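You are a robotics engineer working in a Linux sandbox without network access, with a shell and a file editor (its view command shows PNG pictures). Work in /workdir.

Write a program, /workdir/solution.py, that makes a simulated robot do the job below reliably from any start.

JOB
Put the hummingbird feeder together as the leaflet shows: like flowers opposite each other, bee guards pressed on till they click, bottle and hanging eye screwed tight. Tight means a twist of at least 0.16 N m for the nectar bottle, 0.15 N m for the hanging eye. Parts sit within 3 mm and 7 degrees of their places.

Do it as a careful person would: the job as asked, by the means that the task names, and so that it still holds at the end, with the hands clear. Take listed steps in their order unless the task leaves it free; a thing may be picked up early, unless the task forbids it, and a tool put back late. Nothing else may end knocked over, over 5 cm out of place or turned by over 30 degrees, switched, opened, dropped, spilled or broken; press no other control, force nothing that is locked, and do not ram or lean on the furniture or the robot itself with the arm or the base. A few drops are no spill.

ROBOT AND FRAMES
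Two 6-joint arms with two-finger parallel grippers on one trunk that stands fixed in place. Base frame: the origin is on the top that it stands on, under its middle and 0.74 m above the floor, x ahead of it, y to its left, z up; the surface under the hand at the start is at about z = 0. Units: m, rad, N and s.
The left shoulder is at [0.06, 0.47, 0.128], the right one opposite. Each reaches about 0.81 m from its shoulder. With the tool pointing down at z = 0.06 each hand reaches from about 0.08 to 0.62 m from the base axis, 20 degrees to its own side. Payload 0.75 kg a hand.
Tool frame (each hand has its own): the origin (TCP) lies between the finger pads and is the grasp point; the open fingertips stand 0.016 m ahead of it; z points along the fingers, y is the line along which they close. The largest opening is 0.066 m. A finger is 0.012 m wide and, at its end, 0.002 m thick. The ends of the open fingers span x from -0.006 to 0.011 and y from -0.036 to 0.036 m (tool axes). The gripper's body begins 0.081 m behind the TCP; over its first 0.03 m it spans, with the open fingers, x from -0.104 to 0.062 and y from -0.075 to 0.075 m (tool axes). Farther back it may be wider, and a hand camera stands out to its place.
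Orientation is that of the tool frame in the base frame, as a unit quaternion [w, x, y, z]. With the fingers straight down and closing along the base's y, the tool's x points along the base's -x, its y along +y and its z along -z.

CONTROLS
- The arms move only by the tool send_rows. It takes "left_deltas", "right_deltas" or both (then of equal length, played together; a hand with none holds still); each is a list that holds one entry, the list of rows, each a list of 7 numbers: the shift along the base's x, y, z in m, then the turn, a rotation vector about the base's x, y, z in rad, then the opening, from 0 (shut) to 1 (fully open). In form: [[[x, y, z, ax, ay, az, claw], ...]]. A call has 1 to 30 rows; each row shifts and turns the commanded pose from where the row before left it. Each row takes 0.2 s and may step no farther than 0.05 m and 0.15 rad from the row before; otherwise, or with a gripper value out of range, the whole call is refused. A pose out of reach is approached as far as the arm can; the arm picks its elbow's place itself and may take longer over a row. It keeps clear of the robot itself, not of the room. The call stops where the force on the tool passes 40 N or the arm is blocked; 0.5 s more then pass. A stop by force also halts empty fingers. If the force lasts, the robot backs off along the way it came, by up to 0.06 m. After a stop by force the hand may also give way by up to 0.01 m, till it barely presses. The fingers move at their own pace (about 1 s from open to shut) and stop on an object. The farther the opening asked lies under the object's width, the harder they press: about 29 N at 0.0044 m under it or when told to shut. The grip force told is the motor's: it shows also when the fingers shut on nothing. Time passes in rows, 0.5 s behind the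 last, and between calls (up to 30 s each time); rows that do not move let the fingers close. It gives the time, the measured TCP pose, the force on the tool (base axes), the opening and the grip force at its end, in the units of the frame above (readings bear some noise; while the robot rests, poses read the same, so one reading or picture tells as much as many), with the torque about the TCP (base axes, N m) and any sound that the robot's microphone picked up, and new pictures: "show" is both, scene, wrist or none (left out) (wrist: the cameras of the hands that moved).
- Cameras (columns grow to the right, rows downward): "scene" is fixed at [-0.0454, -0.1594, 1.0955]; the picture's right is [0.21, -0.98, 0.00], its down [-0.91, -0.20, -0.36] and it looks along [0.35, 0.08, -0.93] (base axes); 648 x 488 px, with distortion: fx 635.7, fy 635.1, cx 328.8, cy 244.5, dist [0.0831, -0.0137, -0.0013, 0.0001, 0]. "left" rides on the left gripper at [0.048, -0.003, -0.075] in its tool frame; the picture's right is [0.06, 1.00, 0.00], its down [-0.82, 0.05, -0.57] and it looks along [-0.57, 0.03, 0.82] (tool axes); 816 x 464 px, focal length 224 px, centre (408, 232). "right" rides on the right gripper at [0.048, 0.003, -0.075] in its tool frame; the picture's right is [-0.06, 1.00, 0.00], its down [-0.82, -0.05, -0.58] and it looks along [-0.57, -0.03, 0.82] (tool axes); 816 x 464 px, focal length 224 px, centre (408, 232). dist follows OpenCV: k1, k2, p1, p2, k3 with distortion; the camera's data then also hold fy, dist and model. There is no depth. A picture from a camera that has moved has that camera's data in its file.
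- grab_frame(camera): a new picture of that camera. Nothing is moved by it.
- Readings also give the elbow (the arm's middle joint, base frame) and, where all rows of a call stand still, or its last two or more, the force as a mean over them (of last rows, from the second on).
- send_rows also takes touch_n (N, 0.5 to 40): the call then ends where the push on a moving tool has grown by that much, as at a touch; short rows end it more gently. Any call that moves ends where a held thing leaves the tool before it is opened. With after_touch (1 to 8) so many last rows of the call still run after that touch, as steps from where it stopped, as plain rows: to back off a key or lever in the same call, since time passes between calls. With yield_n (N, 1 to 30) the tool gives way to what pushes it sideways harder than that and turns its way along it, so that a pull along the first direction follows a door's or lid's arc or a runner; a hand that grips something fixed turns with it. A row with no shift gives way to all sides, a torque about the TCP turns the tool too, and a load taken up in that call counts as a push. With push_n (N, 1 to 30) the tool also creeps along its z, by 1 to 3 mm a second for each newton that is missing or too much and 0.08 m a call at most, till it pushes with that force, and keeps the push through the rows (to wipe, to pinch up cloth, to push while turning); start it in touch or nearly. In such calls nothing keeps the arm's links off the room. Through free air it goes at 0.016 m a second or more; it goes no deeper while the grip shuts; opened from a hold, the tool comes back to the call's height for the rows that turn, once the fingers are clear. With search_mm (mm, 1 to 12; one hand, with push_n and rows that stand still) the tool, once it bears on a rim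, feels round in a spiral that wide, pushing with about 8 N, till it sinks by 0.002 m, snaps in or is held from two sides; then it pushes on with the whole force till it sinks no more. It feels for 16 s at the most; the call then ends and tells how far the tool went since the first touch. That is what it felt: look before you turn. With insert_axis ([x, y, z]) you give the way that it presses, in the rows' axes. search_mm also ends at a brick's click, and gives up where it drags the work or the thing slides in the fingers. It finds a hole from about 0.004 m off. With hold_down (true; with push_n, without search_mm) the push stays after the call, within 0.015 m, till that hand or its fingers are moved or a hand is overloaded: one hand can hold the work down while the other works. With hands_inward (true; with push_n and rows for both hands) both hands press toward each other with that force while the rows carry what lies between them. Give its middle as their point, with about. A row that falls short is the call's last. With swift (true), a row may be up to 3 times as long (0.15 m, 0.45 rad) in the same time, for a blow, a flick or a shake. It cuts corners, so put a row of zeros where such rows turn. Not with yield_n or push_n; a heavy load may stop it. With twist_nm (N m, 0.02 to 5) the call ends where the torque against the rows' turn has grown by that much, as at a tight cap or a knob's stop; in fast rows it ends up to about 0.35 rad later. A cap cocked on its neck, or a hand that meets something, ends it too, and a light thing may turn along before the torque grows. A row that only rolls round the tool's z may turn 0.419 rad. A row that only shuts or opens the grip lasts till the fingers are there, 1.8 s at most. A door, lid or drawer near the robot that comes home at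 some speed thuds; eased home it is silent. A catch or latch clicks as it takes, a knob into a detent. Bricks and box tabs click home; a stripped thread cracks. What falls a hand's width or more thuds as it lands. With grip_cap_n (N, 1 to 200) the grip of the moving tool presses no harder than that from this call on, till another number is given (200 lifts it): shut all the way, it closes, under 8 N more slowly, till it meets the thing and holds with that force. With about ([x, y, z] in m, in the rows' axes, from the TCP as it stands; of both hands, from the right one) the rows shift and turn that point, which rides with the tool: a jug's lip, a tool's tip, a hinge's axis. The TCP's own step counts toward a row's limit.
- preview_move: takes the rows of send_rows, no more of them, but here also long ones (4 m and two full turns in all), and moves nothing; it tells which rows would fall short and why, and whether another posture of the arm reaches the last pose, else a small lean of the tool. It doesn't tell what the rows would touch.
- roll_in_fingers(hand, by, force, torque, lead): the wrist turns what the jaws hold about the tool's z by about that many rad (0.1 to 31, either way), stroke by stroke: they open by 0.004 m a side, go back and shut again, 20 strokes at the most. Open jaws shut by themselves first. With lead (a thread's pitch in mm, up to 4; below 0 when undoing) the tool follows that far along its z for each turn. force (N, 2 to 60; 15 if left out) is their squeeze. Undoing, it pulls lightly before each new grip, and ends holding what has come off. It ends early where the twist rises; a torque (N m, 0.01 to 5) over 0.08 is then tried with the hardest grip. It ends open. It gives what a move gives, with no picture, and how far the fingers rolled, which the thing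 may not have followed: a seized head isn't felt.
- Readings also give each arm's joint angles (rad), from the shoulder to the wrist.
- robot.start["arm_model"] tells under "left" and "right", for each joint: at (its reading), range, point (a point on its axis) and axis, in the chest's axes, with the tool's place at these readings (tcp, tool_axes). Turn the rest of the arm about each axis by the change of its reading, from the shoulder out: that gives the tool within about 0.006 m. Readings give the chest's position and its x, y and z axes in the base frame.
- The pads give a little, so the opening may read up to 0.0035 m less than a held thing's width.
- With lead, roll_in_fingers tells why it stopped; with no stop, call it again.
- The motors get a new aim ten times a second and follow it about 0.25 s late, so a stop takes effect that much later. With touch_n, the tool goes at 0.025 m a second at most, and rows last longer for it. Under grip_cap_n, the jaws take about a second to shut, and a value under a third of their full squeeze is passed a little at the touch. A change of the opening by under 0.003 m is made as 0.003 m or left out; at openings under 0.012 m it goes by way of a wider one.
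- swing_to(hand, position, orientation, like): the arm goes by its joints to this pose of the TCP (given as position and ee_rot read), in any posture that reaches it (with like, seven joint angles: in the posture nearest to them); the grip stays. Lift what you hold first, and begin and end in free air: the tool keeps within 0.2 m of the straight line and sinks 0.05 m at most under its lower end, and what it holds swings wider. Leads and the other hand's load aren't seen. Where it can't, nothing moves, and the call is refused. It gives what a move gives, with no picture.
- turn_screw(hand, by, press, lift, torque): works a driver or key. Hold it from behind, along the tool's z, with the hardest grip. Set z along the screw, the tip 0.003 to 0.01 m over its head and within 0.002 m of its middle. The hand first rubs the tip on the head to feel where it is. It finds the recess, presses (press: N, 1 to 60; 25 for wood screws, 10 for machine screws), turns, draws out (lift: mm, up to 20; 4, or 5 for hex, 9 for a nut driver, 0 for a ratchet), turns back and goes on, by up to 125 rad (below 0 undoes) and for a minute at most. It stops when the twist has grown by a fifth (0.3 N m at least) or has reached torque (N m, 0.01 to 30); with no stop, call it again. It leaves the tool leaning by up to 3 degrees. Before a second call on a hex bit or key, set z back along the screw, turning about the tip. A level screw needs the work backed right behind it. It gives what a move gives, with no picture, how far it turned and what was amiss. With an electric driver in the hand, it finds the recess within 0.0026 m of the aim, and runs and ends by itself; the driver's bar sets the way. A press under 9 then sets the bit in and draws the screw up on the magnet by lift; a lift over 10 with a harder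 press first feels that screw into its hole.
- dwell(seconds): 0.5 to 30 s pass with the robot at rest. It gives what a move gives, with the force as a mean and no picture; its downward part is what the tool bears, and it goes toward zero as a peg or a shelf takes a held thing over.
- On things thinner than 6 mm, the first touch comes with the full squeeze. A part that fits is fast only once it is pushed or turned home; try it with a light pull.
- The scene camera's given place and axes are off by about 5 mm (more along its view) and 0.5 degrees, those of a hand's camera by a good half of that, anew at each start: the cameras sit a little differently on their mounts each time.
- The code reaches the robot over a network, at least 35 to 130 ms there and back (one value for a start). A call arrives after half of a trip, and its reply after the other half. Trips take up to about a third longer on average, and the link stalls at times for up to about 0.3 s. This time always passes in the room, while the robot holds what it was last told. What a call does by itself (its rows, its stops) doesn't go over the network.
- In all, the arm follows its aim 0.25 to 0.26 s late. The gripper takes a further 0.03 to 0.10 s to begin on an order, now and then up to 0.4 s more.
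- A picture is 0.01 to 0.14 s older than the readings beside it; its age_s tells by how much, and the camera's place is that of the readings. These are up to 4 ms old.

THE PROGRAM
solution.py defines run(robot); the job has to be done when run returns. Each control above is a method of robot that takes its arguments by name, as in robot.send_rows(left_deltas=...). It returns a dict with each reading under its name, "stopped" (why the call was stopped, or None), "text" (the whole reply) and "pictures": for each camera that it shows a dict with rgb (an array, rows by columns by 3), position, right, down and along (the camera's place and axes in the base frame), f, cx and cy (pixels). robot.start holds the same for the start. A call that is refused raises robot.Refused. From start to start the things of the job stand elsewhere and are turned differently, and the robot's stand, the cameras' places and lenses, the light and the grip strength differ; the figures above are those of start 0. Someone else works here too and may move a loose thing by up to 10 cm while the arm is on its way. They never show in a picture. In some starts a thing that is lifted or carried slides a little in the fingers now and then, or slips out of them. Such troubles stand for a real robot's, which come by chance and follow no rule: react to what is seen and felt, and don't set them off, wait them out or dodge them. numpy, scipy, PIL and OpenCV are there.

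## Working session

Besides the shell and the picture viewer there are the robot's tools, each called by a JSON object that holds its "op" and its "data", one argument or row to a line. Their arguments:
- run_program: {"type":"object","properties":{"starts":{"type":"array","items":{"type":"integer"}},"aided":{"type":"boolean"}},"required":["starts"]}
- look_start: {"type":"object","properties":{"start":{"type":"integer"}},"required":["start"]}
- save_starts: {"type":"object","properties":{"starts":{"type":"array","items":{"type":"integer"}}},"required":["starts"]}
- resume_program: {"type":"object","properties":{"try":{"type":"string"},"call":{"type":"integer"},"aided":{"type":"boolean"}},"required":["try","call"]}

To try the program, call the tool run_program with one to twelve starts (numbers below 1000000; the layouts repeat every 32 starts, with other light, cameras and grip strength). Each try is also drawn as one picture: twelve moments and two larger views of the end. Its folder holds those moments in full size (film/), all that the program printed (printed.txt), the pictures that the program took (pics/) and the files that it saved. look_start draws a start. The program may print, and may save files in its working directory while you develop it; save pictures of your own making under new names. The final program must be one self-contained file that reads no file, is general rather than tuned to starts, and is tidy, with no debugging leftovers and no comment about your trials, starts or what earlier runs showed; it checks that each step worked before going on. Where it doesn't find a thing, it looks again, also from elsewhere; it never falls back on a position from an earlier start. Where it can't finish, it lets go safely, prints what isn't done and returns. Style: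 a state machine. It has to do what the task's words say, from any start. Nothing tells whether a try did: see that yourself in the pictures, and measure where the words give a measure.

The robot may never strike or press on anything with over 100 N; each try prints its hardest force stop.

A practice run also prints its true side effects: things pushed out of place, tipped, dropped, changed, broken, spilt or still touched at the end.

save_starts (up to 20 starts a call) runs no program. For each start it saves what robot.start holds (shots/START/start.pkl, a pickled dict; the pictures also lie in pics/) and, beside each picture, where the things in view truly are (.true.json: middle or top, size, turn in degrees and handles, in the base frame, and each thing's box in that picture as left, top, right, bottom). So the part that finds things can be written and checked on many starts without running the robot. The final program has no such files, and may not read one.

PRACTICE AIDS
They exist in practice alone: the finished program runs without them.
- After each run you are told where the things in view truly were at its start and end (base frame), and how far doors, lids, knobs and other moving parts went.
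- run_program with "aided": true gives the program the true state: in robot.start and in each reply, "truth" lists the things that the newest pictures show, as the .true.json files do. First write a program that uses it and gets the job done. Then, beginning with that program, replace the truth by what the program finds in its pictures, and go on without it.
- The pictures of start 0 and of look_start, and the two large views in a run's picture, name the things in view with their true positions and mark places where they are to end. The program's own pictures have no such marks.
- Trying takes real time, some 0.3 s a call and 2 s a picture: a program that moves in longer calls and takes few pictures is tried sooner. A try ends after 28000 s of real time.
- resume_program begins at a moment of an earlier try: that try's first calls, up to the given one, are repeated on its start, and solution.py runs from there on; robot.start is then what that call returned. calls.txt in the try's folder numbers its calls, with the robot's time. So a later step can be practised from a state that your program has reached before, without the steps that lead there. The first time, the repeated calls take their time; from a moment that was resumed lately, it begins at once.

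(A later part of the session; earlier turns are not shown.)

```bash
cd /workdir; cat src/45_finding.py src/50_calibration.py src/55_scene.py
```

```text
# ------------------------------------------------------------------ finding

TABLE_X, TABLE_Y = (-0.07, 0.68), (-0.57, 0.57)
ON_TABLE = [0.01, 0.01, 0.001, 0.005, 0.005, 0.2]
WIDE = (16, 10, 6, 4, 3, 2)
SPINS = every(240)


def table_grid(step, z):
    return np.stack(np.meshgrid(np.arange(*TABLE_X, step), np.arange(*TABLE_Y, step), [z], indexing="ij"), -1)[:, :, 0]


def spread(points, count):
    """So many of the points, as far apart as may be."""
    chosen, apart = [0], np.linalg.norm(points - points[0], axis=1)
    while len(chosen) < min(count, len(points)):
        chosen.append(int(np.argmax(apart)))
        apart = np.minimum(apart, np.linalg.norm(points - points[chosen[-1]], axis=1))
    return chosen


class Pattern:
    """Points that show a part's colour when it rests in one way, and points around it that do not."""

    def __init__(self, kind, axes, yaws, step, solids=None, lift=0.0):
        self.pose = shifted(kind.resting(np.zeros(2), axes), UP * lift)
        self.kind, self.yaws, self.step, self.colour = kind, yaws, step * MM, kind.shape_at(self.pose).colour
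        solids = [carry(self.pose, solid) for solid in solids or kind.shape_at(self.pose).solids]
        inside = np.vstack([solid.mean(axis=0) * (1 - share) + solid * share for solid in solids for share in (0.45, 0.8)])
        self.inside = inside[spread(inside, 40)]
        plan = np.zeros((300, 300), np.uint8)
        for solid in solids:
            cv2.fillConvexPoly(plan, cv2.convexHull(np.round(solid[:, 1::-1] / MM + 150).astype(np.int32)), 1)
        away = cv2.distanceTransform(1 - plan, cv2.DIST_L2, 5) - 4 - 0.25 * np.ptp(inside[:, 2]) / MM
        around = (np.argwhere((away > 0) & (away < 2)) - 150) * MM
        self.around = np.c_[around, np.full(len(around), inside[:, 2].mean())][spread(around, 32)]

    def proposals(self, view, count=5):
        """The poses at which the picture best matches the pattern."""
        like = likeness(self.colour, view.rgb)
        anchor = self.inside[np.argmin(np.linalg.norm(self.inside - self.inside.mean(axis=0), axis=1))]
        cells = table_grid(self.step, anchor[2]).reshape(-1, 3)
        values, seen = view.read(like, cells)
        cells = cells[seen & (values > 0.4)]
        cells = cells[::1 + len(cells) * len(self.yaws) // 40000]
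        if not len(cells):
            return []
        places = np.array([cells - about_z(yaw) @ anchor for yaw in self.yaws])
        scores = 0.0
        for sign, points in ((1, self.inside), (-1, self.around)):
            values, seen = view.read(like, places[:, :, None] + np.array([points @ about_z(yaw).T for yaw in self.yaws])[:, None])
            scores = scores + sign * np.sum(values * seen, axis=-1) / (seen.sum(axis=-1) + 1.0) - 9.0 * (seen.mean(axis=-1) < 0.4)
        poses = []
        while len(poses) < count and scores.max() > 0.35:
            k, cell = np.unravel_index(np.argmax(scores), scores.shape)
            poses.append(on_table(*places[k, cell, :2], self.yaws[k]) @ self.pose)
            scores[np.linalg.norm(places - places[k, cell], axis=-1) < 1.5 * self.kind.radius] = 0
        return poses


UPRIGHT, LYING = np.eye(3), about_y(math.pi / 2)
HOLDER_FLOOR = 0.005
BASE_PATTERN = Pattern(FEEDER_BASE, UPRIGHT, [0.0], 5, BASE.solids[:2])
PATTERNS = [Pattern(PERCH_RING, UPRIGHT, every(32), 4),
            Pattern(NECTAR_BOTTLE, LYING, every(24) / 2, 6, GLASS[1:]),
            Pattern(NECTAR_BOTTLE, UPRIGHT, [0.0], 3, CAP.solids[:1], HOLDER_FLOOR / 2),
            Pattern(ANT_MOAT, UPRIGHT, [0.0], 3),
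            Pattern(PINK_FLOWER, UPRIGHT, every(5) / 5, 2),
            Pattern(WHITE_FLOWER, UPRIGHT, every(5) / 5, 2),
            Pattern(BEE_GUARD, UPRIGHT, [0.0], 2),
            Pattern(HANGING_EYE, about_y(math.radians(104)) @ about_z(math.pi / 2), every(24), 2),
            Pattern(HANGING_EYE, UPRIGHT, every(12) / 2, 2)]


def around_axis(view, image, pose, points):
    """An image's mean at points of a part, for every turn of SPINS about its axis, and whether all were seen."""
    values, seen = view.read(image, carry(pose, np.array([points @ about_z(spin).T for spin in SPINS])))
    return np.sum(values * seen, axis=1) / np.maximum(seen.sum(axis=1), 1), seen.all(axis=1)


def spun_to_spouts(view, pose, flowers):
    """The base's pose turned so that the spouts' bores, and the flowers that are on, lie where the picture has them."""
    light, scores = np.log(view.rgb.max(axis=-1) + 15), 0.0
    for spout in SPOUTS:
        (bore, seen), (rim, whole) = (around_axis(view, light, pose, circle(r, SPOUT_TOP, spout, 8)) for r in (0.0006, 0.003))
        scores += np.clip(rim - bore, -0.1, 0.6) * seen * whole
    for flower in flowers:
        petals = carry(flower.seat, circle(0.012, 0.012, count=20))
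        scores += 2 * around_axis(view, likeness(flower.shape.colour, view.rgb), pose, petals)[0]
    return pose @ frame(axes=about_z(SPINS[np.argmax(scores)]))


def spun_to_spokes(view, pose):
    spokes = np.vstack([circle(radius, 0.004, count=8) for radius in (0.084, 0.087, 0.09)])
    scores = around_axis(view, 1 - likeness("wood", view.rgb), pose, spokes)[0]
    return pose @ frame(axes=about_z(wrap(SPINS[np.argmax(scores)], math.pi / 4)))


def fit_resting(view, kind, guess):
    """Fits a part that rests on the table: its place and heading."""
    found = fit(view, kind.shape_at(guess), guess, ON_TABLE, WIDE)
    if kind is PERCH_RING:
        found = fit(view, RING, spun_to_spokes(view, found.pose), ON_TABLE, (4, 3, 2))
    spin = turn_of(found.pose[:3, :3] @ guess[:3, :3].T)[2]
    found.pose = frame([*found.pose[:2, 3], guess[2, 3]], about_z(spin) @ guess[:3, :3])
    return found


def sightings(view, kind):
    """Fits of this kind of part wherever a picture seems to show one."""
    guesses = [pose for pattern in PATTERNS if pattern.kind is kind for pose in pattern.proposals(view)]
    guesses += [kind.resting(carry(pose, kind.middle), about_z(math.pi) @ pose[:3, :3])
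                for pose in guesses if kind.shape_at(pose) is WHOLE_BOTTLE]
    return [found for found in (fit_resting(view, kind, guess) for guess in guesses) if found.good(0.4, 10)]


def support(views, part):
    """How far the pictures that should show a part bear it out, and the part as the best of them has it."""
    total, best = 0.0, (0.0, part.pose)
    for view in views:
        seen = view.read(view.hidden, carry(part.pose, part.kind.hull))[1].mean()
        if seen > 0.4:
            found = fit_resting(view, part.kind, part.pose)
            steep = unit(view.camera[:3, 3] - part.pose[:3, 3])[2]
            total += (found.agreement - 0.4) * seen * steep ** 2
            best = max(best, (found.agreement ** 2 * seen * steep, found.pose), key=lambda option: option[0])
    return total, Part(part.kind, best[1])


def find_parts(views, kind, count, room):
    """Up to so many parts of a kind that the pictures agree on."""
    candidates, parts = [], []
    for found in sorted((found for view in views for found in sightings(view, kind)), key=lambda found: -found.merit):
        part = Part(kind, found.pose)
        if room.margin(part.place[None])[0] > 0 and not any(
                norm(part.place - other.place) < 0.006 and part.pose[:3, 2] @ other.pose[:3, 2] > 0.9 for other in candidates):
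            candidates.append(part)
    for score, part in sorted((support(views, part) for part in candidates[:8 * count + 12]), key=lambda option: -option[0]):
        if score > 0.1 and len(parts) < count and all(norm(part.place - other.place) > kind.radius + 0.01 for other in parts):
            parts.append(part)
    return parts


def mosaic(views, z, feature):
    """A feature of the pictures, seen from above at this height and averaged over them, and where any saw it."""
    grid = table_grid(2 * MM, z)
    readings = [view.read(feature(view.rgb), grid) for view in views]
    count = sum(seen.astype(float) for _, seen in readings)
    return grid, sum(values * seen for values, seen in readings) / np.maximum(count, 1), count > 0


def find_leaflet(views):
    """The middle of the leaflet's foot, with its x pointing behind it."""
    grid, white, seen = mosaic(views, 0.0, lambda rgb: likeness("white", rgb))
    evidence, best = (white - 0.4) * seen, (NEVER, None)
    cells = np.stack(np.mgrid[-50:51, -135:136], axis=-1) * 2 * MM
    for yaw in np.radians(np.arange(-12, 13, 2)):
        behind, aside = np.moveaxis(cells @ about_z(yaw)[:2, :2], -1, 0)
        kernel = np.where((behind > 0) & (np.abs(aside) < 0.21), 1.0, -1.0) * (np.abs(behind) < 0.03) * (np.abs(aside) < 0.26)
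        score = cv2.filter2D(evidence, -1, kernel, borderType=cv2.BORDER_CONSTANT)
        cell = np.unravel_index(np.argmax(score), score.shape)
        best = max(best, (score[cell], on_table(*grid[cell][:2], yaw)), key=lambda option: option[0])
    return best[1]


def find_holder(views):
    """The bottle holder shows as a light ring of the table's colour with shade inside and outside of it."""
    grid, light, seen = mosaic(views, 0.017, lambda rgb: np.log(rgb.max(axis=-1) + 15) * likeness("wood", rgb))

    def at(radius, angle):
        return np.roll(light, np.round(-radius / 2 * about_z(angle)[:2, 0]).astype(int), axis=(0, 1))

    ridge = [np.clip(at(23, angle) - np.maximum(at(16, angle), at(30, angle)), -0.15, 0.15) for angle in every(32)]
    score = np.mean(ridge, axis=0) * seen
    return grid[np.unravel_index(np.argmax(score), score.shape)][:2], score.max()


# -------------------------------------------------------------- calibration

class Calibration:
    """Finds an arm's joint zeros and its camera's seat from pictures of the base and of the fingers."""

    DOUBT = np.array([0.04] * 6 + [0.003] * 3 + [0.006] * 3)

    def __init__(self, arm):
        self.arm, self.seat = arm, arm.seat
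        self.sightings, self.pictures, self.tips = [], [], None
        self.errors = np.zeros(12)

    def stations(self, base, chance, count=8):
        """Poses of the hand that show the base, with the joints as different as may be."""
        arm, poses = self.arm, []
        for _ in range(4000):
            yaw = heading(base[:3, 3] - arm.shoulder) + chance.uniform(-2.8, 2.8)
            axes = turn([*chance.uniform(-0.65, 0.65, 2), 0.0]) @ hand_axes(yaw)
            aside = about_z(yaw)[:, 0] * chance.uniform(0.02, 0.05)
            pose = frame(base[:3, 3] + UP * 0.04 - axes[:, 2] * chance.uniform(0.09, 0.16) + aside, axes)
            if len(poses) < 80 and arm.ease(pose) > 0.15 and arm.room.gap(arm.outline(pose)) > 0.03:
                poses.append(pose)
        if len(poses) < count:
            raise Trouble(f"the {arm.side} arm cannot get near the base")
        joints = np.array([arm.joints_for(pose) for pose in poses]) * [1, 2, 2, 1.5, 1.5, 0.5]
        return [poses[k] for k in sorted(spread(joints, count), key=lambda k: joints[k, 5])]

    def add(self, view, found):
        weight = np.linalg.cholesky(np.linalg.inv(found.spread + np.diag([0.0003 ** 2] * 3 + [0.003 ** 2] * 3))).T
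        self.sightings.append((self.arm.joints, inverse(view.camera) @ found.pose, weight))
        self.pictures.append(view.rgb)
        self.last_view = view

    def measure_fingers(self):
        """The fingers stay put in all pictures while the table behind them changes."""
        view = copy.copy(self.last_view)
        view.rgb, view.camera = np.mean(self.pictures, axis=0), self.seat
        view.hidden = np.zeros_like(view.hidden)
        view = view.without(finger_roots(self.arm.width), np.eye(4), 8)
        found = fit(view, Shape("dark", fingers(self.arm.width)), np.eye(4), [0.003] * 3 + [1e-5] * 3, (14, 10, 6, 4, 2, 2))
        if found.good(0.5):
            self.tips = -found.pose[:3, 3], np.linalg.cholesky(np.linalg.inv(found.spread[:3, :3] + np.eye(3) * 0.0005 ** 2)).T

    def seat_with(self, errors):
        return frame(self.seat[:3, 3] + errors[6:9], turn(errors[9:12]) @ self.seat[:3, :3])

    def seen_at(self, errors, sighting):
        return self.arm.forward(sighting[0] + errors[:6]) @ self.seat_with(errors) @ sighting[1]

    def attempt(self, groups):
        """The best errors if the base stood still during each group of sightings, their misfit, and its last place."""
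        def misses(x):
            result = [x[:12] / self.DOUBT]
            if self.tips:
                result.append(self.tips[1] @ (x[6:9] + np.cross(x[9:12], [0, 0, 0.008] - self.seat[:3, 3]) - self.tips[0]))
            for group, place in zip(groups, x[12:].reshape(-1, 3)):
                for sighting in group:
                    off = inverse(on_table(*place)) @ self.seen_at(x, sighting)
                    result.append(sighting[2] @ np.r_[off[:3, 3], wrap_spin(off[:3, :3], 4)])
            return np.concatenate(result)

        firsts = [self.seen_at(self.errors, group[0]) for group in groups]
        start = np.concatenate([self.errors] + [[*pose[:2, 3], heading(pose[:3, 0])] for pose in firsts])
        best = least_squares(misses, start, x_scale=np.r_[self.DOUBT, [0.01] * 3 * len(groups)], loss="soft_l1", f_scale=3)
        return best.x[:12], 2 * best.cost / len(best.fun), on_table(*best.x[-3:])

    def solve(self):
        """Updates the arm; gives the misfit (about 1 if all agrees) and where the base stands."""
        seen = self.sightings
        best = self.attempt([seen])
        if best[1] > 3 and len(seen) > 1:
            best = min([best] + [self.attempt([seen[:k], seen[k:]]) for k in range(1, len(seen))], key=lambda a: a[1])
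        self.errors = best[0]
        self.arm.zero, self.arm.seat = self.errors[:6], self.seat_with(self.errors)
        return best[1:]


def reconcile(places):
    """Turns both arms' waist zeros so that they agree on the base, given where each has it; gives its pose."""
    def swung(arm, angle):
        return frame(arm.shoulder, about_z(angle)) @ frame(-arm.shoulder) @ places[arm]

    def misses(angles):
        off = inverse(swung(arms[0], angles[0])) @ swung(arms[1], angles[1])
        return np.r_[off[:2, 3] / 0.001, wrap_spin(off[:3, :3], 4)[2] / 0.01, angles / 0.04]

    arms = list(places)
    angles = least_squares(misses, np.zeros(2), x_scale=0.01).x
    for arm, angle in zip(arms, angles):
        arm.zero[0] += arm.sense * angle
    return swung(arms[1], angles[1])


# -------------------------------------------------------------------- scene

LOOKOUTS = [(0.25, -0.41, -70), (0.43, -0.36, 0), (0.27, -0.27, 0), (0.39, -0.13, 0), (0.22, -0.07, 70), (0.16, -0.22, 170)]
FIXTURE_SOLIDS = [lathe([(radius, z) for z in np.linspace(0, min(top, 0.3), 8)], (x, y), 16) for x, y, radius, top in FIXTURES]
ANYHOW = [0.02, 0.02, 0.02, 0.05, 0.05, 0.05]
NEARLY = [0.004, 0.004, 0.001, 0.005, 0.005, 0.04]


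class Scene:
    """What is known of the parts, and the arms that look at them."""

    def __init__(self, robot):
        self.link, self.room, self.chance = Link(robot), Room(), np.random.default_rng(0)
        self.left, self.right = self.arms = [Arm(self.link, self.room, side) for side in ("left", "right")]
        self.base, self.parts, self.tours = Part(FEEDER_BASE, np.eye(4)), [], 0

    def loose(self, *kinds):
        return [part for part in self.parts if part.kind in kinds and part.seat is None]

    def mounted(self, *kinds):
        return [part for part in self.parts if part.kind in kinds and part.seat is not None]

    def note(self, part, pose):
        part.pose = pose
        self.room.things[part] = part.kind.cylinders(pose)
        for rider in self.mounted(*LOOSE_KINDS) if part is self.base else ():
            self.note(rider, pose @ rider.seat)

    def riders(self, part):
        return [part] + (self.mounted(*LOOSE_KINDS) if part is self.base else [])

    def lift(self, part):
        for lifted in self.riders(part):
            self.room.things.pop(lifted, None)

    def use(self, arm):
        """Sends the other arm home."""
        other = self.left if arm is self.right else self.right
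        if norm((other.pose - other.home)[:3, 3]) > 0.08:
            other.travel(other.home)

    def tour(self):
        """Pictures of the whole table, each time from somewhat different places."""
        shots = []
        for arm in self.arms:
            self.use(arm)
            arm.opening = FULL_OPENING
            for lookout in LOOKOUTS:
                x, y, yaw = lookout + self.chance.uniform(-1, 1, 3) * [0.025, 0.025, 30] * (self.tours > 0)
                poses = (frame([x, y * arm.sense, z], hand_axes(math.radians(yaw) * arm.sense)) for z in (0.22, 0.25, 0.28))
                pose = next((p for p in poses if arm.ease(p) > 0.02 and self.room.gap(arm.outline(p)) > 0.03), None)
                if pose is not None:
                    arm.travel(pose)
                    shots.append(arm.shoot())
        self.tours += 1
        return shots

    def overlook(self, place):
        """A picture from right above a place, in a list; it is empty if no camera gets there."""
        options = [(arm, frame([*place, z], hand_axes(yaw, pitch)) @ frame(-arm.seat[:3, 3]))
                   for pitch in (0.0, 0.3, 0.6) for z in (0.26, 0.32) for arm in self.arms[::-1] for yaw in every(12)]
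        for arm, pose in options:
            if arm.ease(pose) > 0.1 and self.room.gap(arm.outline(pose)) > 0.03:
                self.use(arm)
                arm.travel(pose)
                return [arm.shoot()]
        return []

    @property
    def complete(self):
        return len(self.parts) == sum(kind.count for kind in LOOSE_KINDS)

    def fit_base(self, view, guess, doubt=NEARLY, reaches=(10, 6, 4, 3, 2)):
        """Fits the base where the parts on it leave it in view."""
        def solids(*kinds):
            return [carry(part.seat, part.kind.skin) for part in self.mounted(*kinds)]

        view = view.without(solids(PINK_FLOWER, WHITE_FLOWER), guess, 4, STEMS)
        view = view.without(solids(BEE_GUARD, NECTAR_BOTTLE, ANT_MOAT, HANGING_EYE), guess, 4)
        return fit(view, RINGED_BASE if self.mounted(PERCH_RING) else BASE, guess, doubt, reaches)

    def find_base(self, view, doubt):
        """The best fit of the base anywhere in a picture, however it is turned."""
        best = Fit(self.base.pose)
        for guess in [self.base.pose] + BASE_PATTERN.proposals(view, 2):
            rough = fit(view, ROUND_BASE, guess, doubt, (25, 16, 10, 6, 4))
            if rough.points:
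                guess = spun_to_spouts(view, rough.pose, self.mounted(PINK_FLOWER, WHITE_FLOWER))
                best = max(best, self.fit_base(view, guess, doubt, (6, 4, 3, 2)), key=lambda found: found.merit)
        return best

    def place_base(self, views, doubt):
        best = max((self.find_base(view, doubt) for view in views), key=lambda found: found.agreement * found.merit)
        if not best.good(0.45, 60):
            raise Trouble("the base is not to be seen")
        self.note(self.base, levelled(best.pose))

    def calibrate(self, arm):
        """Calibrates an arm on the base; gives the first pose from which it saw it well."""
        self.use(arm)
        calibration, posts = Calibration(arm), []
        for pose in calibration.stations(self.base.pose, self.chance):
            arm.travel(pose)
            view = arm.look()
            found = self.find_base(view, ANYHOW)
            if found.good(0.55, 100):
                calibration.add(view, found)
                self.note(self.base, calibration.solve()[1])
                posts.append((found.merit, pose))
        if len(posts) >= 6:
            calibration.measure_fingers()
            misfit, place = calibration.solve()
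            if misfit < 3:
                arm.calibrated = True
                self.note(self.base, place)
                return max(posts, key=lambda post: post[0])[1]
        arm.zero, arm.seat = np.zeros(6), calibration.seat
        raise Trouble(f"the {arm.side} arm's pictures of the base do not agree")

    def calibrate_both(self):
        """Calibrates the arms, then makes them agree on the base once it has stood still for both."""
        x, y = self.base.place
        self.room.things["unseen"] = [(x, y, 0.5, 0.06)] + [(*spot[:2], 0.06, 0.15) for spot in circle(0.25, 0.0, (x, y), 14)]
        posts, places = {}, {}
        for arm in self.arms:
            posts[arm], places[arm] = self.calibrate(arm), self.base.pose
        for arm in self.arms * 2:
            self.use(arm)
            arm.travel(posts[arm])
            self.place_base([arm.look()], ANYHOW)
            if norm((self.base.pose - places[arm])[:2, 3]) < 0.004:
                break
            places[arm] = self.base.pose
        self.note(self.base, reconcile(places))
        del self.room.things["unseen"]

    def survey(self, views):
        """Finds the leaflet, the base, the loose parts and the bottle holder."""
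        if "holder" not in self.room.things:
            self.room.put_leaflet(find_leaflet(views))
        views = [view.without([LEAFLET], self.room.panel, 4).without(FIXTURE_SOLIDS, np.eye(4)) for view in views]
        self.place_base(views, ON_TABLE)
        for part in self.loose(*LOOSE_KINDS):
            self.lift(part)
        self.parts = self.mounted(*LOOSE_KINDS)
        for part in self.riders(self.base):
            views = [view.without([part.kind.skin], part.pose) for view in views]
        holder = self.room.things.pop("holder", None)
        for kind in LOOSE_KINDS:
            count = kind.count - len(self.mounted(kind))
            for part in find_parts(views, kind, count, self.room) if count else ():
                self.parts.append(part)
                self.note(part, part.pose)
                views = [view.without(kind.lying_shape.solids, part.pose) for view in views]
        standing = [bottle for bottle in self.loose(NECTAR_BOTTLE) if bottle.upright]
        self.room.things["holder"] = holder or [(*(standing[0].place if standing else find_holder(views)[0]), 0.04, 0.017)]
        for bottle in standing:
            in_holder = norm(bottle.place - self.room.things["holder"][0][:2]) < 0.02
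            self.note(bottle, frame([*bottle.place, HOLDER_FLOOR * in_holder]))

    def sight(self, arm, part):
        """Looks at a part on the table and notes where it is."""
        view = arm.look()
        found = self.fit_base(view, part.pose, ON_TABLE, WIDE) if part is self.base else fit_resting(view, part.kind, part.pose)
        if not found.good(0.35):
            raise Trouble(f"the {part.kind.name} is not where it was")
        self.note(part, levelled(found.pose) if part is self.base else found.pose)

    def in_hand(self, arm, part, held, view):
        """A part's pose in the hand, as the picture shows it."""
        doubt = [0.002, 0.001, 0.002, 0.04 if part.kind is PERCH_RING else 0.01, 0.04, 0.03]
        guess = arm.pose @ held
        if part is self.base:
            found = self.fit_base(view, guess)
        else:
            found = fit(view, part.shape, guess, doubt, (8, 4, 3, 2), arm.pose[:3, :3])
        return inverse(arm.pose) @ found.pose if found.good(0.35) else held
```

```bash
cd /workdir; cat src/60_handling.py
```

```text
# ----------------------------------------------------------------- handling

SMALL_LEANS = np.radians([0, 12, -12, 24, -24, 36, -36, 48, -48])
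RIGHTING_LEANS = np.radians([sign * lean for lean in range(45, 96, 5) for sign in (1, -1)])
LYING_LEANS = np.radians([sign * lean for lean in range(50, 131, 10) for sign in (1, -1)])
MOST_COMFORT = 2.0
WORK_AREA = np.array([[x, y] for x in np.arange(0.08, 0.52, 0.015) for y in np.arange(-0.42, 0.3, 0.015)])


def backed(hand, distance):
    return hand @ frame(-UP * distance)


class Move:
    """A way to take a part with one arm and to bring it to a goal; held is the part's pose in the hand."""

    def __init__(self, score, arm, part, grasp, goal):
        self.score, self.arm, self.part, self.grasp, self.goal = score, arm, part, grasp, goal
        self.grip, self.held = part.grip, None

    @property
    def overlap(self):
        """How far the hand must back off to have its fingertips clear of the part."""
        skin = carry(inverse(self.grasp), self.part.kind.skin)
        return TIP[2] - skin[np.hypot(skin[:, 0], skin[:, 1]) < 0.035, 2].min() + 0.012

    @property
    def gripped(self):
        return -0.0045 < self.arm.width - self.grip.width < 0.003

    def hand_for(self, spot):
        """The hand, turned as planned, that has the held part's foot at this spot."""
        return frame(spot, (self.goal @ self.grasp)[:3, :3]) @ frame(-self.held[:3, 3])


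class Handling:
    """Plans and makes the moves of single parts."""

    def __init__(self, scene):
        self.scene, self.room, self.carrying = scene, scene.room, None

    def comfort(self, arm, hand, opening, without):
        """How well a pose of the hand suits the arm's joints and the room."""
        ease = arm.ease(hand)
        if ease >= 0.03:
            ease = min(ease, arm.ease(shifted(hand, UP * 0.03)), arm.ease(backed(hand, 0.04)))
        if ease < 0.03:
            return NEVER
        body, pads = carry(hand, np.vstack([BODY, WRIST])), carry(hand, np.vstack(mirrored(FINGER, opening)))
        gap = min(self.room.gap(np.vstack([body, pads]), [*without, "table"]), body[:, 2].min(), 10 * pads[:, 2].min())
        return NEVER if gap < 0.003 else min(ease / 0.5, 1.0) + min(gap / 0.012, 1.0)

    def pick(self, arm, part, lean):
        """The best grasp with this lean, and its score."""
        options = [(NEVER, None)]
        for grasp in part.grip.grasps(part.pose, lean):
            hand = part.pose @ grasp
            low = carry(hand, np.vstack(mirrored(FINGER, part.grip.opening)))[:, 2].min()
            hand = shifted(hand, UP * max(0.0, 0.0015 - low))
            options.append((self.comfort(arm, hand, part.grip.opening, self.scene.riders(part)), inverse(part.pose) @ hand))
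        return max(options, key=lambda option: option[0])

    def plan(self, part, arms, leans, goals, without=()):
        """The best move to one of goals(grasp), pairs of a bonus and a pose; None if there is none."""
        best = Move(NEVER, None, part, None, None)
        for arm in arms:
            for lean in leans:
                taking, grasp = self.pick(arm, part, lean)
                for bonus, goal in sorted(goals(grasp), key=lambda option: -option[0]) if taking > NEVER else ():
                    score = taking + bonus - 2 * part.upright * abs(lean)
                    if score + MOST_COMFORT < best.score:
                        break
                    score += self.comfort(arm, goal @ grasp, part.grip.width + 0.008, [*self.scene.riders(part), *without])
                    if score > best.score:
                        best = Move(score, arm, part, grasp, goal)
        return best if best.arm else None

    def handy_spots(self, part, count):
        """The best free places for a part, with their bonus: near the base, where the right hand works well."""
        right, base = self.scene.right, self.scene.base
        room = self.room.margin(WORK_AREA, [part]) - part.kind.radius - 0.012
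        ranked = sorted(((25 * min(free, 0.05) - 12 * max(abs(right.distance(place) - 0.35) - 0.09, 0.0)
                          - 2 * norm(place - base.place) - norm(place - part.place), place)
                         for place, free in zip(WORK_AREA, room) if free > 0.008), key=lambda spot: -spot[0])
        spots = []
        for bonus, place in ranked:
            if len(spots) < count and all(norm(place - other) > 0.045 for _, other in spots):
                spots.append((bonus, place))
        return spots

    def righting(self, part):
        """The best move that stands a lying part up, letting it tip the last few degrees if its foot is wide."""
        spots = self.handy_spots(part, 8)

        def goals(grasp):
            back = unit(np.cross(UP, grasp[:3, 2]))
            return [(bonus - 3 * short, part.kind.resting(place, about_z(yaw) @ turn(back * short)))
                    for short in np.arange(0, part.kind.slack + 0.001, 0.07) for bonus, place in spots for yaw in every(18)]

        return self.plan(part, self.scene.arms, RIGHTING_LEANS, goals)

    def shifting(self, part):
        """The best move to a handier place; a lying part is to point its top at the right shoulder."""
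        goals = []
        for bonus, place in self.handy_spots(part, 50):
            for yaw in every(12):
                axes = about_z(yaw) @ part.pose[:3, :3]
                off = abs(wrap(heading(axes[:, 2]) - heading(self.scene.right.shoulder[:2] - place)))
                if norm(place - part.place) > 0.03 or not part.upright and abs(wrap(yaw)) > 0.3:
                    goals.append((bonus - 2 * off * (not part.upright), part.kind.resting(place, axes)))
        return self.plan(part, self.scene.arms, SMALL_LEANS if part.upright else LYING_LEANS, lambda grasp: goals)

    def prepare(self, part):
        """Stands a part up or brings it to a handier place, or else moves a neighbour that keeps the hands from it."""
        def apart(other):
            return min(norm(np.array(disc[:2]) - part.place) - disc[2] for disc in self.room.things[other])

        near = sorted((other for other in self.scene.loose(*LOOSE_KINDS) if other is not part and apart(other) < 0.08), key=apart)
        move = (None if part.upright else self.righting(part)) or self.shifting(part) or self.clearing(near, part.place, 0.08)
        if move is None:
            raise Trouble(f"neither hand can take the {part.kind.name}")
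        self.set_down(move)

    def clearing(self, parts, place, radius):
        """A move that takes one of the parts out of a circle on the table."""
        self.room.things["reserved"] = [(*place, radius, 0.0)]
        move = next(filter(None, map(self.shifting, parts)), None)
        del self.room.things["reserved"]
        return move

    def stage(self, arm, reach):
        """One move towards having the base within an arm's reach, with room for the ring; False if that is so."""
        base, riders = self.scene.base, self.scene.riders(self.scene.base)
        small = self.scene.loose(PINK_FLOWER, WHITE_FLOWER, BEE_GUARD, ANT_MOAT, HANGING_EYE)
        needed, now = PERCH_RING.radius + 0.002, arm.distance(base.place)

        def in_the_way(place, spare):
            return [part for part in small if norm(part.place - place) < needed + part.kind.radius + spare]

        def cost(place):
            far = arm.distance(place) - reach
            return (len(in_the_way(place, 0.012)) + 3 * norm(place - base.place) + 6 * abs(far + 0.04)
                    + (far > -0.01) * (4 + 40 * far))

        if now < reach and (riders[1:] or self.room.margin(base.place[None], riders + small)[0] > needed):
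            move, place, blocking = None, base.place, [] if riders[1:] else in_the_way(base.place, 0.0)
            if not blocking:
                return False
        else:
            spots = [(-cost(place), place) for place, free in zip(WORK_AREA, self.room.margin(WORK_AREA, riders + small))
                     if free > needed + 0.01 and norm(place) > 0.18 and 0.3 < arm.distance(place) < max(reach, now - 0.03)]
            goals = [(bonus - 0.2 * abs(wrap(spin)), on_table(*place, heading(base.pose[:3, 0]) + spin))
                     for bonus, place in spots for spin in every(12)]
            move = self.plan(base, self.scene.arms, SMALL_LEANS, lambda grasp: goals, small)
            place = move and move.goal[:2, 3]
            blocking = move and in_the_way(place, 0.012)
        move = self.clearing(blocking, place, needed) if blocking else move
        if move is None:
            raise Trouble("there is no place for the base")
        self.set_down(move)
        return True

    def take(self, move):
        """Looks at the part till it stays put, grips it and lifts it."""
        arm, part, grip = move.arm, move.part, move.grip
        self.scene.use(arm)
        arm.opening, planned = grip.opening, part.place
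        for look in range(5):
            hover = backed(part.pose @ move.grasp, move.overlap + (0.0 if look else 0.04))
            arm.travel(hover if arm.ease(hover) > 0 else backed(part.pose @ move.grasp, move.overlap))
            before = part.place
            self.scene.sight(arm, part)
            if norm(part.place - planned) > 0.025:
                raise Trouble(f"the {part.kind.name} has moved")
            if look and norm(part.place - before) < 0.002:
                break
        hand = part.pose @ move.grasp
        arm.glide(hand)
        if norm(arm.pose[:3, 3] - hand[:3, 3]) > 0.002:
            arm.settle(hand, 0.0015, 2, -hand[:3, 2] * 0.008)
        arm.grip(0.0, grip.force)
        held = inverse(arm.pose) @ part.pose
        move.held = shifted(held, [0.0, -carry(held @ move.grasp, grip.pad)[1], 0.0])
        self.check_grip(move)
        self.carrying, arm.load = move, carry(move.held, part.kind.hull)
        self.scene.lift(part)
        arm.glide(shifted(arm.pose, UP * 0.025), 0.01)
        self.look_in_hand(move)

    def check_grip(self, move):
        if not move.gripped:
            raise Trouble(f"the fingers do not hold the {move.part.kind.name} rightly")

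    def look_in_hand(self, move, tolerance=0.0):
        """Notes how the part sits in the fingers, if that has changed; gives the view without the part."""
        self.check_grip(move)
        view = move.arm.look()
        held = self.scene.in_hand(move.arm, move.part, move.held, view)
        if norm((held - move.held)[:3, 3]) > tolerance:
            move.held = held
        return view.without(move.part.kind.lying_shape.solids, move.arm.pose @ held)

    def let_go(self, move, pose):
        """Opens a little and backs off along the fingers."""
        arm = move.arm
        arm.grip(arm.width + 0.009)
        self.carrying, arm.load = None, arm.load[:0]
        self.scene.note(move.part, pose)
        arm.glide(backed(arm.pose, move.overlap), 0.01)

    def set_down(self, move):
        self.take(move)
        self.lower(move)
        self.scene.sight(move.arm, move.part)

    def lower(self, move):
        """Sets the held part on the table at the move's goal."""
        arm = move.arm
        arm.travel(shifted(move.goal @ inverse(move.held), UP * 0.02))
        self.look_in_hand(move)
        hand = move.goal @ inverse(move.held)
        arm.descend(hand, 0.004)
        pose = arm.pose @ move.held
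        self.let_go(move, levelled(pose) if pose[2, 2] > 0.9 else pose)

    def free_hands(self):
        """Puts what is still held back where it was taken, opens both hands and takes them home."""
        move = self.carrying
        if move and move.gripped:
            try:
                move.arm.anchor()
                move.arm.glide(shifted(move.arm.pose, UP * 0.02), 0.01)
                move.goal = move.part.pose
                self.lower(move)
            except Trouble as trouble:
                print(f"While putting the {move.part.kind.name} back: {trouble}")
        self.carrying = None
        for arm in self.scene.arms:
            arm.anchor()
            arm.grip(arm.width + 0.012)
            arm.load = arm.load[:0]
            away = backed(arm.pose, 0.05)
            if self.room.gap(arm.outline(arm.pose)) < 0.03 and arm.ease(away) > 0:
                arm.glide(away, 0.01)
            arm.travel(arm.home)
```

```bash
cd /workdir; cat src/70_mounting.py src/80_machine.py
```

```text
# ----------------------------------------------------------------- mounting

RING_SEAT, RING_RELEASE, FLOWER_SEAT, GUARD_REST, GUARD_SEAT, GUARD_HEIGHT = 0.011, 0.0295, 0.034, 0.048, 0.046, 0.0145
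BOTTLE_SEAT = 0.034
MOAT_SEAT, STUD_END = BOTTLE_SEAT + CAP_TOP, BOTTLE_SEAT + STUD_TOP
EYE_SEAT = MOAT_SEAT + HUB_TOP
PROBES = np.array([[0, 0, 0], [0, 0, 0], [1, 0, 0], [-1, 0, 0], [0, 1, 0], [0, -1, 0]]) * 0.0013
ROLL_END = 2.8


class Mounting:
    """Puts the parts on the base. Each method makes one move and checks it."""

    def __init__(self, scene, handling):
        self.scene, self.handling, self.base, self.arm = scene, handling, scene.base, scene.right

    def plan(self, part, spots, leans=(0.0,), arms=None, spins=every(24)):
        """A move that brings the part to one of these spots on the base; one that is out of reach is brought nearer."""
        def goals(grasp):
            poses = [self.base.pose @ frame(spot, about_z(spin)) for spot in spots for spin in spins]
            return [(0.8 * unit(self.base.place - pose[:2, 3]) @ (pose @ grasp)[:2, 0] * (norm(spots[0][:2]) > 0), pose)
                    for pose in poses]

        without = self.scene.riders(self.base)
        move = self.handling.plan(part, arms or [self.arm], leans, goals, without) if part.upright else None
        if move is None:
            self.handling.prepare(part)
        return move

    def locate(self, view, spot, mark=None, origin=None):
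        """Where the picture has a spot of the base; a mark is a shape close to the spot, at origin on the base."""
        pose = self.base.pose
        if not self.scene.mounted(NECTAR_BOTTLE):
            found = self.scene.fit_base(view, pose)
            if not found.good(0.45, 60):
                raise Trouble("the base is not where it was")
            pose = found.pose
            self.scene.note(self.base, levelled(pose))
        if mark:
            near = mark is SPOUT
            found = fit(view, mark, pose @ frame(origin), [0.001 if near else 0.005] * 2 + [0.0005] + [0.001] * 3,
                        (3, 2, 2) if near else WIDE)
            if found.good(0.45, 12):
                return carry(found.pose, spot - origin)
            if not near:
                raise Trouble("the bottle's stud is not where it was")
        return carry(pose, spot)

    def insert(self, move, spot, entry, mark=None, origin=None, peek=0.0, hover=0.004):
        """Lines the held part up over a spot of the base and lowers it so far in; gives the spot as it was seen."""
        arm = move.arm
        aside = -(move.goal @ move.grasp)[:3, 0] * peek
        for probe in PROBES:
            arm.travel(move.hand_for(carry(self.base.pose, spot) + UP * 0.02 + aside))
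            target = self.locate(self.handling.look_in_hand(move, 0.0015), spot, mark, origin)
            arm.settle(move.hand_for(target + probe + UP * hover))
            if mark is None:
                target = self.locate(self.handling.look_in_hand(move, 0.0015), spot)
                if norm((arm.pose - move.hand_for(target + probe))[:2, 3]) > 0.0007:
                    arm.settle(move.hand_for(target + probe + UP * hover))
            above = arm.pose
            arm.descend(move.hand_for(target + probe - UP * entry), 0.002, entry / 2)
            if (arm.pose @ move.held)[2, 3] < target[2] - entry / 3:
                return target + probe
            arm.glide(shifted(above, UP * 0.01))
        raise Trouble(f"the {move.part.kind.name} does not go in")

    def slip_on(self, move, spot, seat, **seeing):
        """Takes a part, slides it down over the pin that ends at the spot and lets it go on its seat."""
        self.handling.take(move)
        target = self.insert(move, spot, 0.008, **seeing)
        move.arm.descend(move.hand_for(target + UP * (seat + 0.001 - spot[2])), 0.003, 0.002)
        self.release(move, frame([*spot[:2], seat], levelled(inverse(self.base.pose) @ move.goal)[:3, :3]))

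    def release(self, move, seat):
        """Lets go of a part and checks that it sits there."""
        part = move.part
        self.handling.let_go(move, self.base.pose @ seat)
        view = move.arm.look()
        found = fit(view, part.kind.shape, part.pose, [0.001, 0.001, 0.004, 0.05, 0.05, 0.1], (8, 5, 3, 2))
        if not (found.good(0.4) and found.pose[2, 3] - part.pose[2, 3] < 0.003 and found.pose[2, 2] > math.cos(0.11)):
            raise Trouble(f"the {part.kind.name} does not sit on its place")
        part.seat = seat

    def ring(self, ring):
        spot = UP * RING_RELEASE
        move = self.plan(ring, [spot], SMALL_LEANS[:7], self.scene.arms, every(8))
        if move:
            arm = move.arm
            self.handling.take(move)
            arm.travel(shifted(move.goal @ inverse(move.held), UP * 0.035))
            spin = inverse(levelled(self.base.pose)) @ move.goal
            for height in (0.015, 0.009):
                centre = self.locate(self.handling.look_in_hand(move), spot)
                hand = frame(centre, (self.base.pose @ spin)[:3, :3]) @ inverse(move.held)
                arm.settle(shifted(hand, UP * height), 0.001)
            arm.glide(hand, 0.002)
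            self.release(move, frame(UP * RING_SEAT, spin[:3, :3]))
            ring.fast = True

    def flower(self, flower):
        """Like flowers go on opposite spouts."""
        taken = {round(heading(other.seat[:3, 3]) / (math.pi / 2) - 0.5) % 4: other.kind
                 for other in self.scene.mounted(PINK_FLOWER, WHITE_FLOWER)}
        spouts = [k for k in range(4) if k not in taken and taken.get((k + 2) % 4, flower.kind) is flower.kind
                  and flower.kind not in (taken.get((k + 1) % 4), taken.get((k + 3) % 4))]
        move = self.plan(flower, [SPOUTS[k] + UP * SPOUT_TOP for k in spouts], SMALL_LEANS[:5])
        if move:
            self.slip_on(move, (inverse(self.base.pose) @ move.goal)[:3, 3], FLOWER_SEAT)
            flower.fast = True

    def guard(self, guard):
        """A guard slides down its spout by itself once its mouth is over the tip."""
        spouts = [spout for spout in SPOUTS
                  if all(norm(other.seat[:2, 3] - spout[:2]) > 0.01 for other in self.scene.mounted(BEE_GUARD))]
        move = self.plan(guard, [spout + UP * SPOUT_TOP for spout in spouts], SMALL_LEANS[:5])
        if move:
            spot = (inverse(self.base.pose) @ move.goal)[:3, 3]
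            self.handling.take(move)
            self.insert(move, spot, 0.0045, SPOUT, spot * [1, 1, 0], 0.009)
            self.release(move, frame([*spot[:2], GUARD_REST]))

    def press(self, guard):
        """Presses a guard with the shut fingertips, harder and harder, till it clicks."""
        arm, spot = self.arm, guard.seat[:3, 3] + UP * GUARD_HEIGHT
        top = carry(self.base.pose, spot)
        hands = [frame(top, hand_axes(yaw)) @ frame(-TIP) for yaw in every(24)]
        hand = max(hands, key=lambda hand: self.handling.comfort(arm, hand, 0.0, self.scene.riders(self.base))
                   + unit(self.base.place - top[:2]) @ hand[:2, 0])
        self.scene.use(arm)
        arm.opening = 0.0
        arm.travel(shifted(hand, UP * 0.015))
        arm.grip(0.0, 40)
        hand = shifted(hand, self.locate(arm.look(), spot) - top)
        arm.settle(shifted(hand, UP * 0.003), 0.001)
        for push in (4, 10, 15, 20, 25, 29, 33):
            stopped = arm.bear(arm.solve(hand), push)
            guard.fast = self.scene.link.heard("snap", "click")
            if guard.fast or stopped or arm.pose[2, 3] < hand[2, 3] - 0.01:
                break
        arm.anchor()
        arm.bear(arm.solve(hand), 0)
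        arm.glide(shifted(hand, UP * 0.025))
        if not guard.fast:
            raise Trouble("a bee guard has not clicked")
        guard.seat[2, 3] = GUARD_SEAT

    def bottle(self, bottle):
        spot = UP * COLLAR_TOP
        move = self.plan(bottle, [spot])
        if move:
            self.handling.take(move)
            self.insert(move, spot, 0.006, hover=0.006)
            self.screw(move, BOTTLE_SEAT, 0.003, None)

    def moat(self, moat):
        spot = UP * STUD_END
        move = self.plan(moat, [spot])
        if move:
            self.slip_on(move, spot, MOAT_SEAT, mark=CAP, origin=UP * BOTTLE_SEAT, peek=0.032)
            moat.fast = True

    def eye(self, eye):
        spot = UP * STUD_END
        move = self.plan(eye, [spot])
        if move:
            self.handling.take(move)
            self.insert(move, spot, 0.003, STUD, UP * BOTTLE_SEAT, 0.015)
            self.screw(move, EYE_SEAT, 0.0012, math.pi)

    def screw(self, move, seat, pitch, stroke):
        """Turns the held part down its thread with the wrist, taking a new grip after each stroke, and tightens it."""
        arm, part, upright = self.arm, move.part, self.arm.pose

        def joints(roll, sink=0.0):
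            q = arm.solve(frame([*upright[:2, 3], arm.pose[2, 3] - sink], upright[:3, :3]))
            return np.r_[q[:5], roll]

        def regrip(roll):
            q = joints(arm.joints[5])
            arm.bear(q, 0)
            arm.grip(max(move.grip.opening, 0.046))
            arm.bear(np.r_[q[:5], roll], 0)
            arm.grip(0.0)
            self.handling.check_grip(move)

        for _ in range(24):
            start = arm.joints[5]
            end = min(start + (stroke or 2 * ROLL_END), ROLL_END)
            arm.bear(joints(start), 7)
            stopped = arm.bear(joints(end, pitch * (end - start) / (2 * math.pi)), 7, twist_nm=0.1)
            self.handling.carrying = None
            arm.anchor()
            if stopped and arm.joints[5] < 2.3:
                break
            regrip(arm.joints[5] - stroke * (1 + (arm.joints[5] > 2 * stroke - ROLL_END)) if stroke else -ROLL_END)
        part.seat, part.fast = frame(UP * seat), self.tighten(joints(arm.joints[5]))
        foot = (arm.pose @ move.held)[:3, 3]
        self.scene.note(self.base, on_table(*upright[:2, 3], heading(self.base.pose[:3, 0])))
        self.handling.let_go(move, self.base.pose @ part.seat)
        if not part.fast or abs(foot[2] - seat) > 0.004:
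            raise Trouble(f"the {part.kind.name} is not screwed tight")

    def tighten(self, q):
        """Turns on till the wrist lags by the twist wanted, pressing so that the base does not turn along."""
        arm, tight = self.arm, False
        for push in (14, 19, 24):
            q[5] = arm.joints[5]
            arm.bear(q, push)
            for _ in range(8):
                q[5] += 0.016
                stopped = arm.bear(q, push)
                tight = (q[5] - arm.joints[5]) * STIFFNESS[5] > 0.32
                if tight or stopped:
                    break
            if tight or stopped:
                break
        arm.anchor()
        q[5] = arm.joints[5]
        arm.bear(q, 0)
        return tight


# ------------------------------------------------------------ state machine

State = enum.Enum("State", "CALIBRATE SURVEY RING FLOWERS GUARDS BOTTLE MOAT EYE FINISH RECOVER")
RING_REACH, WORK_REACH = 0.62, 0.46
MOST_TROUBLES, MOST_MOVES = 6, 40


class Job:
    """Each state makes one move and names the next state; any trouble leads to RECOVER and a new survey."""

    def __init__(self, robot):
        self.scene = Scene(robot)
        self.handling = Handling(self.scene)
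        self.mounting = Mounting(self.scene, self.handling)
        self.visits, self.troubles, self.shots = collections.Counter(), collections.Counter(), None

    def run(self):
        state = State.CALIBRATE
        while state:
            self.visits[state] += 1
            try:
                state = getattr(self, state.name.lower())() if self.visits[state] <= MOST_MOVES else self.finish()
            except Trouble as trouble:
                print(f"{state.name}: {trouble}")
                self.troubles[state] += 1
                state = State.RECOVER if self.troubles[state] <= MOST_TROUBLES else self.finish()

    def next_loose(self, *kinds):
        """The part of these kinds to take next, or None if all are on."""
        if len(self.scene.mounted(*kinds)) == sum(kind.count for kind in kinds):
            return None
        if not self.scene.loose(*kinds):
            raise Trouble(f"no loose {' or '.join(kind.name for kind in kinds)} is to be seen")
        return min(self.scene.loose(*kinds), key=lambda part: self.scene.right.distance(part.place))

    def calibrate(self):
        self.shots = self.scene.tour()
        self.scene.place_base([shot.view() for shot in self.shots], ANYHOW)
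        self.scene.calibrate_both()
        return State.SURVEY

    def survey(self):
        shots, self.shots = self.shots or self.scene.tour(), None
        self.scene.survey([shot.view() for shot in shots])
        if not self.scene.complete:
            for tall in [self.scene.base] + self.scene.loose(NECTAR_BOTTLE, ANT_MOAT):
                shots += self.scene.overlook(tall.place)
            self.scene.survey([shot.view() for shot in shots])
        return State.RING

    def ring(self):
        ring = self.next_loose(PERCH_RING)
        if ring is None:
            return State.FLOWERS
        if not self.handling.stage(self.scene.left, RING_REACH):
            self.mounting.ring(ring)
        return State.RING

    def flowers(self):
        flower = self.next_loose(PINK_FLOWER, WHITE_FLOWER)
        if flower is None:
            return State.GUARDS
        if not self.handling.stage(self.scene.right, WORK_REACH):
            self.mounting.flower(flower)
        return State.FLOWERS

    def guards(self):
        resting = [guard for guard in self.scene.mounted(BEE_GUARD) if not guard.fast]
        if resting:
            self.mounting.press(resting[0])
        elif self.next_loose(BEE_GUARD) is None:
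            return State.BOTTLE
        elif not self.handling.stage(self.scene.right, WORK_REACH + 0.01):
            self.mounting.guard(self.next_loose(BEE_GUARD))
        return State.GUARDS

    def bottle(self):
        bottle = self.next_loose(NECTAR_BOTTLE)
        if bottle is None:
            return State.MOAT
        if not self.handling.stage(self.scene.right, WORK_REACH + 0.01):
            self.mounting.bottle(bottle)
        return State.BOTTLE

    def moat(self):
        moat = self.next_loose(ANT_MOAT)
        if moat is None:
            return State.EYE
        self.mounting.moat(moat)
        return State.MOAT

    def eye(self):
        eye = self.next_loose(HANGING_EYE)
        if eye is None:
            return State.FINISH
        self.mounting.eye(eye)
        return State.EYE

    def recover(self):
        self.handling.free_hands()
        return State.SURVEY if self.visits[State.SURVEY] else State.CALIBRATE

    def finish(self):
        try:
            self.handling.free_hands()
        except Trouble as trouble:
            print(f"The hands did not get home: {trouble}")
        left = [kind.name for kind in LOOSE_KINDS if sum(part.fast for part in self.scene.mounted(kind)) < kind.count]
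        print(f"Not done: {', '.join(left)}." if left else "The feeder is put together.")


def run(robot):
    Job(robot).run()
```

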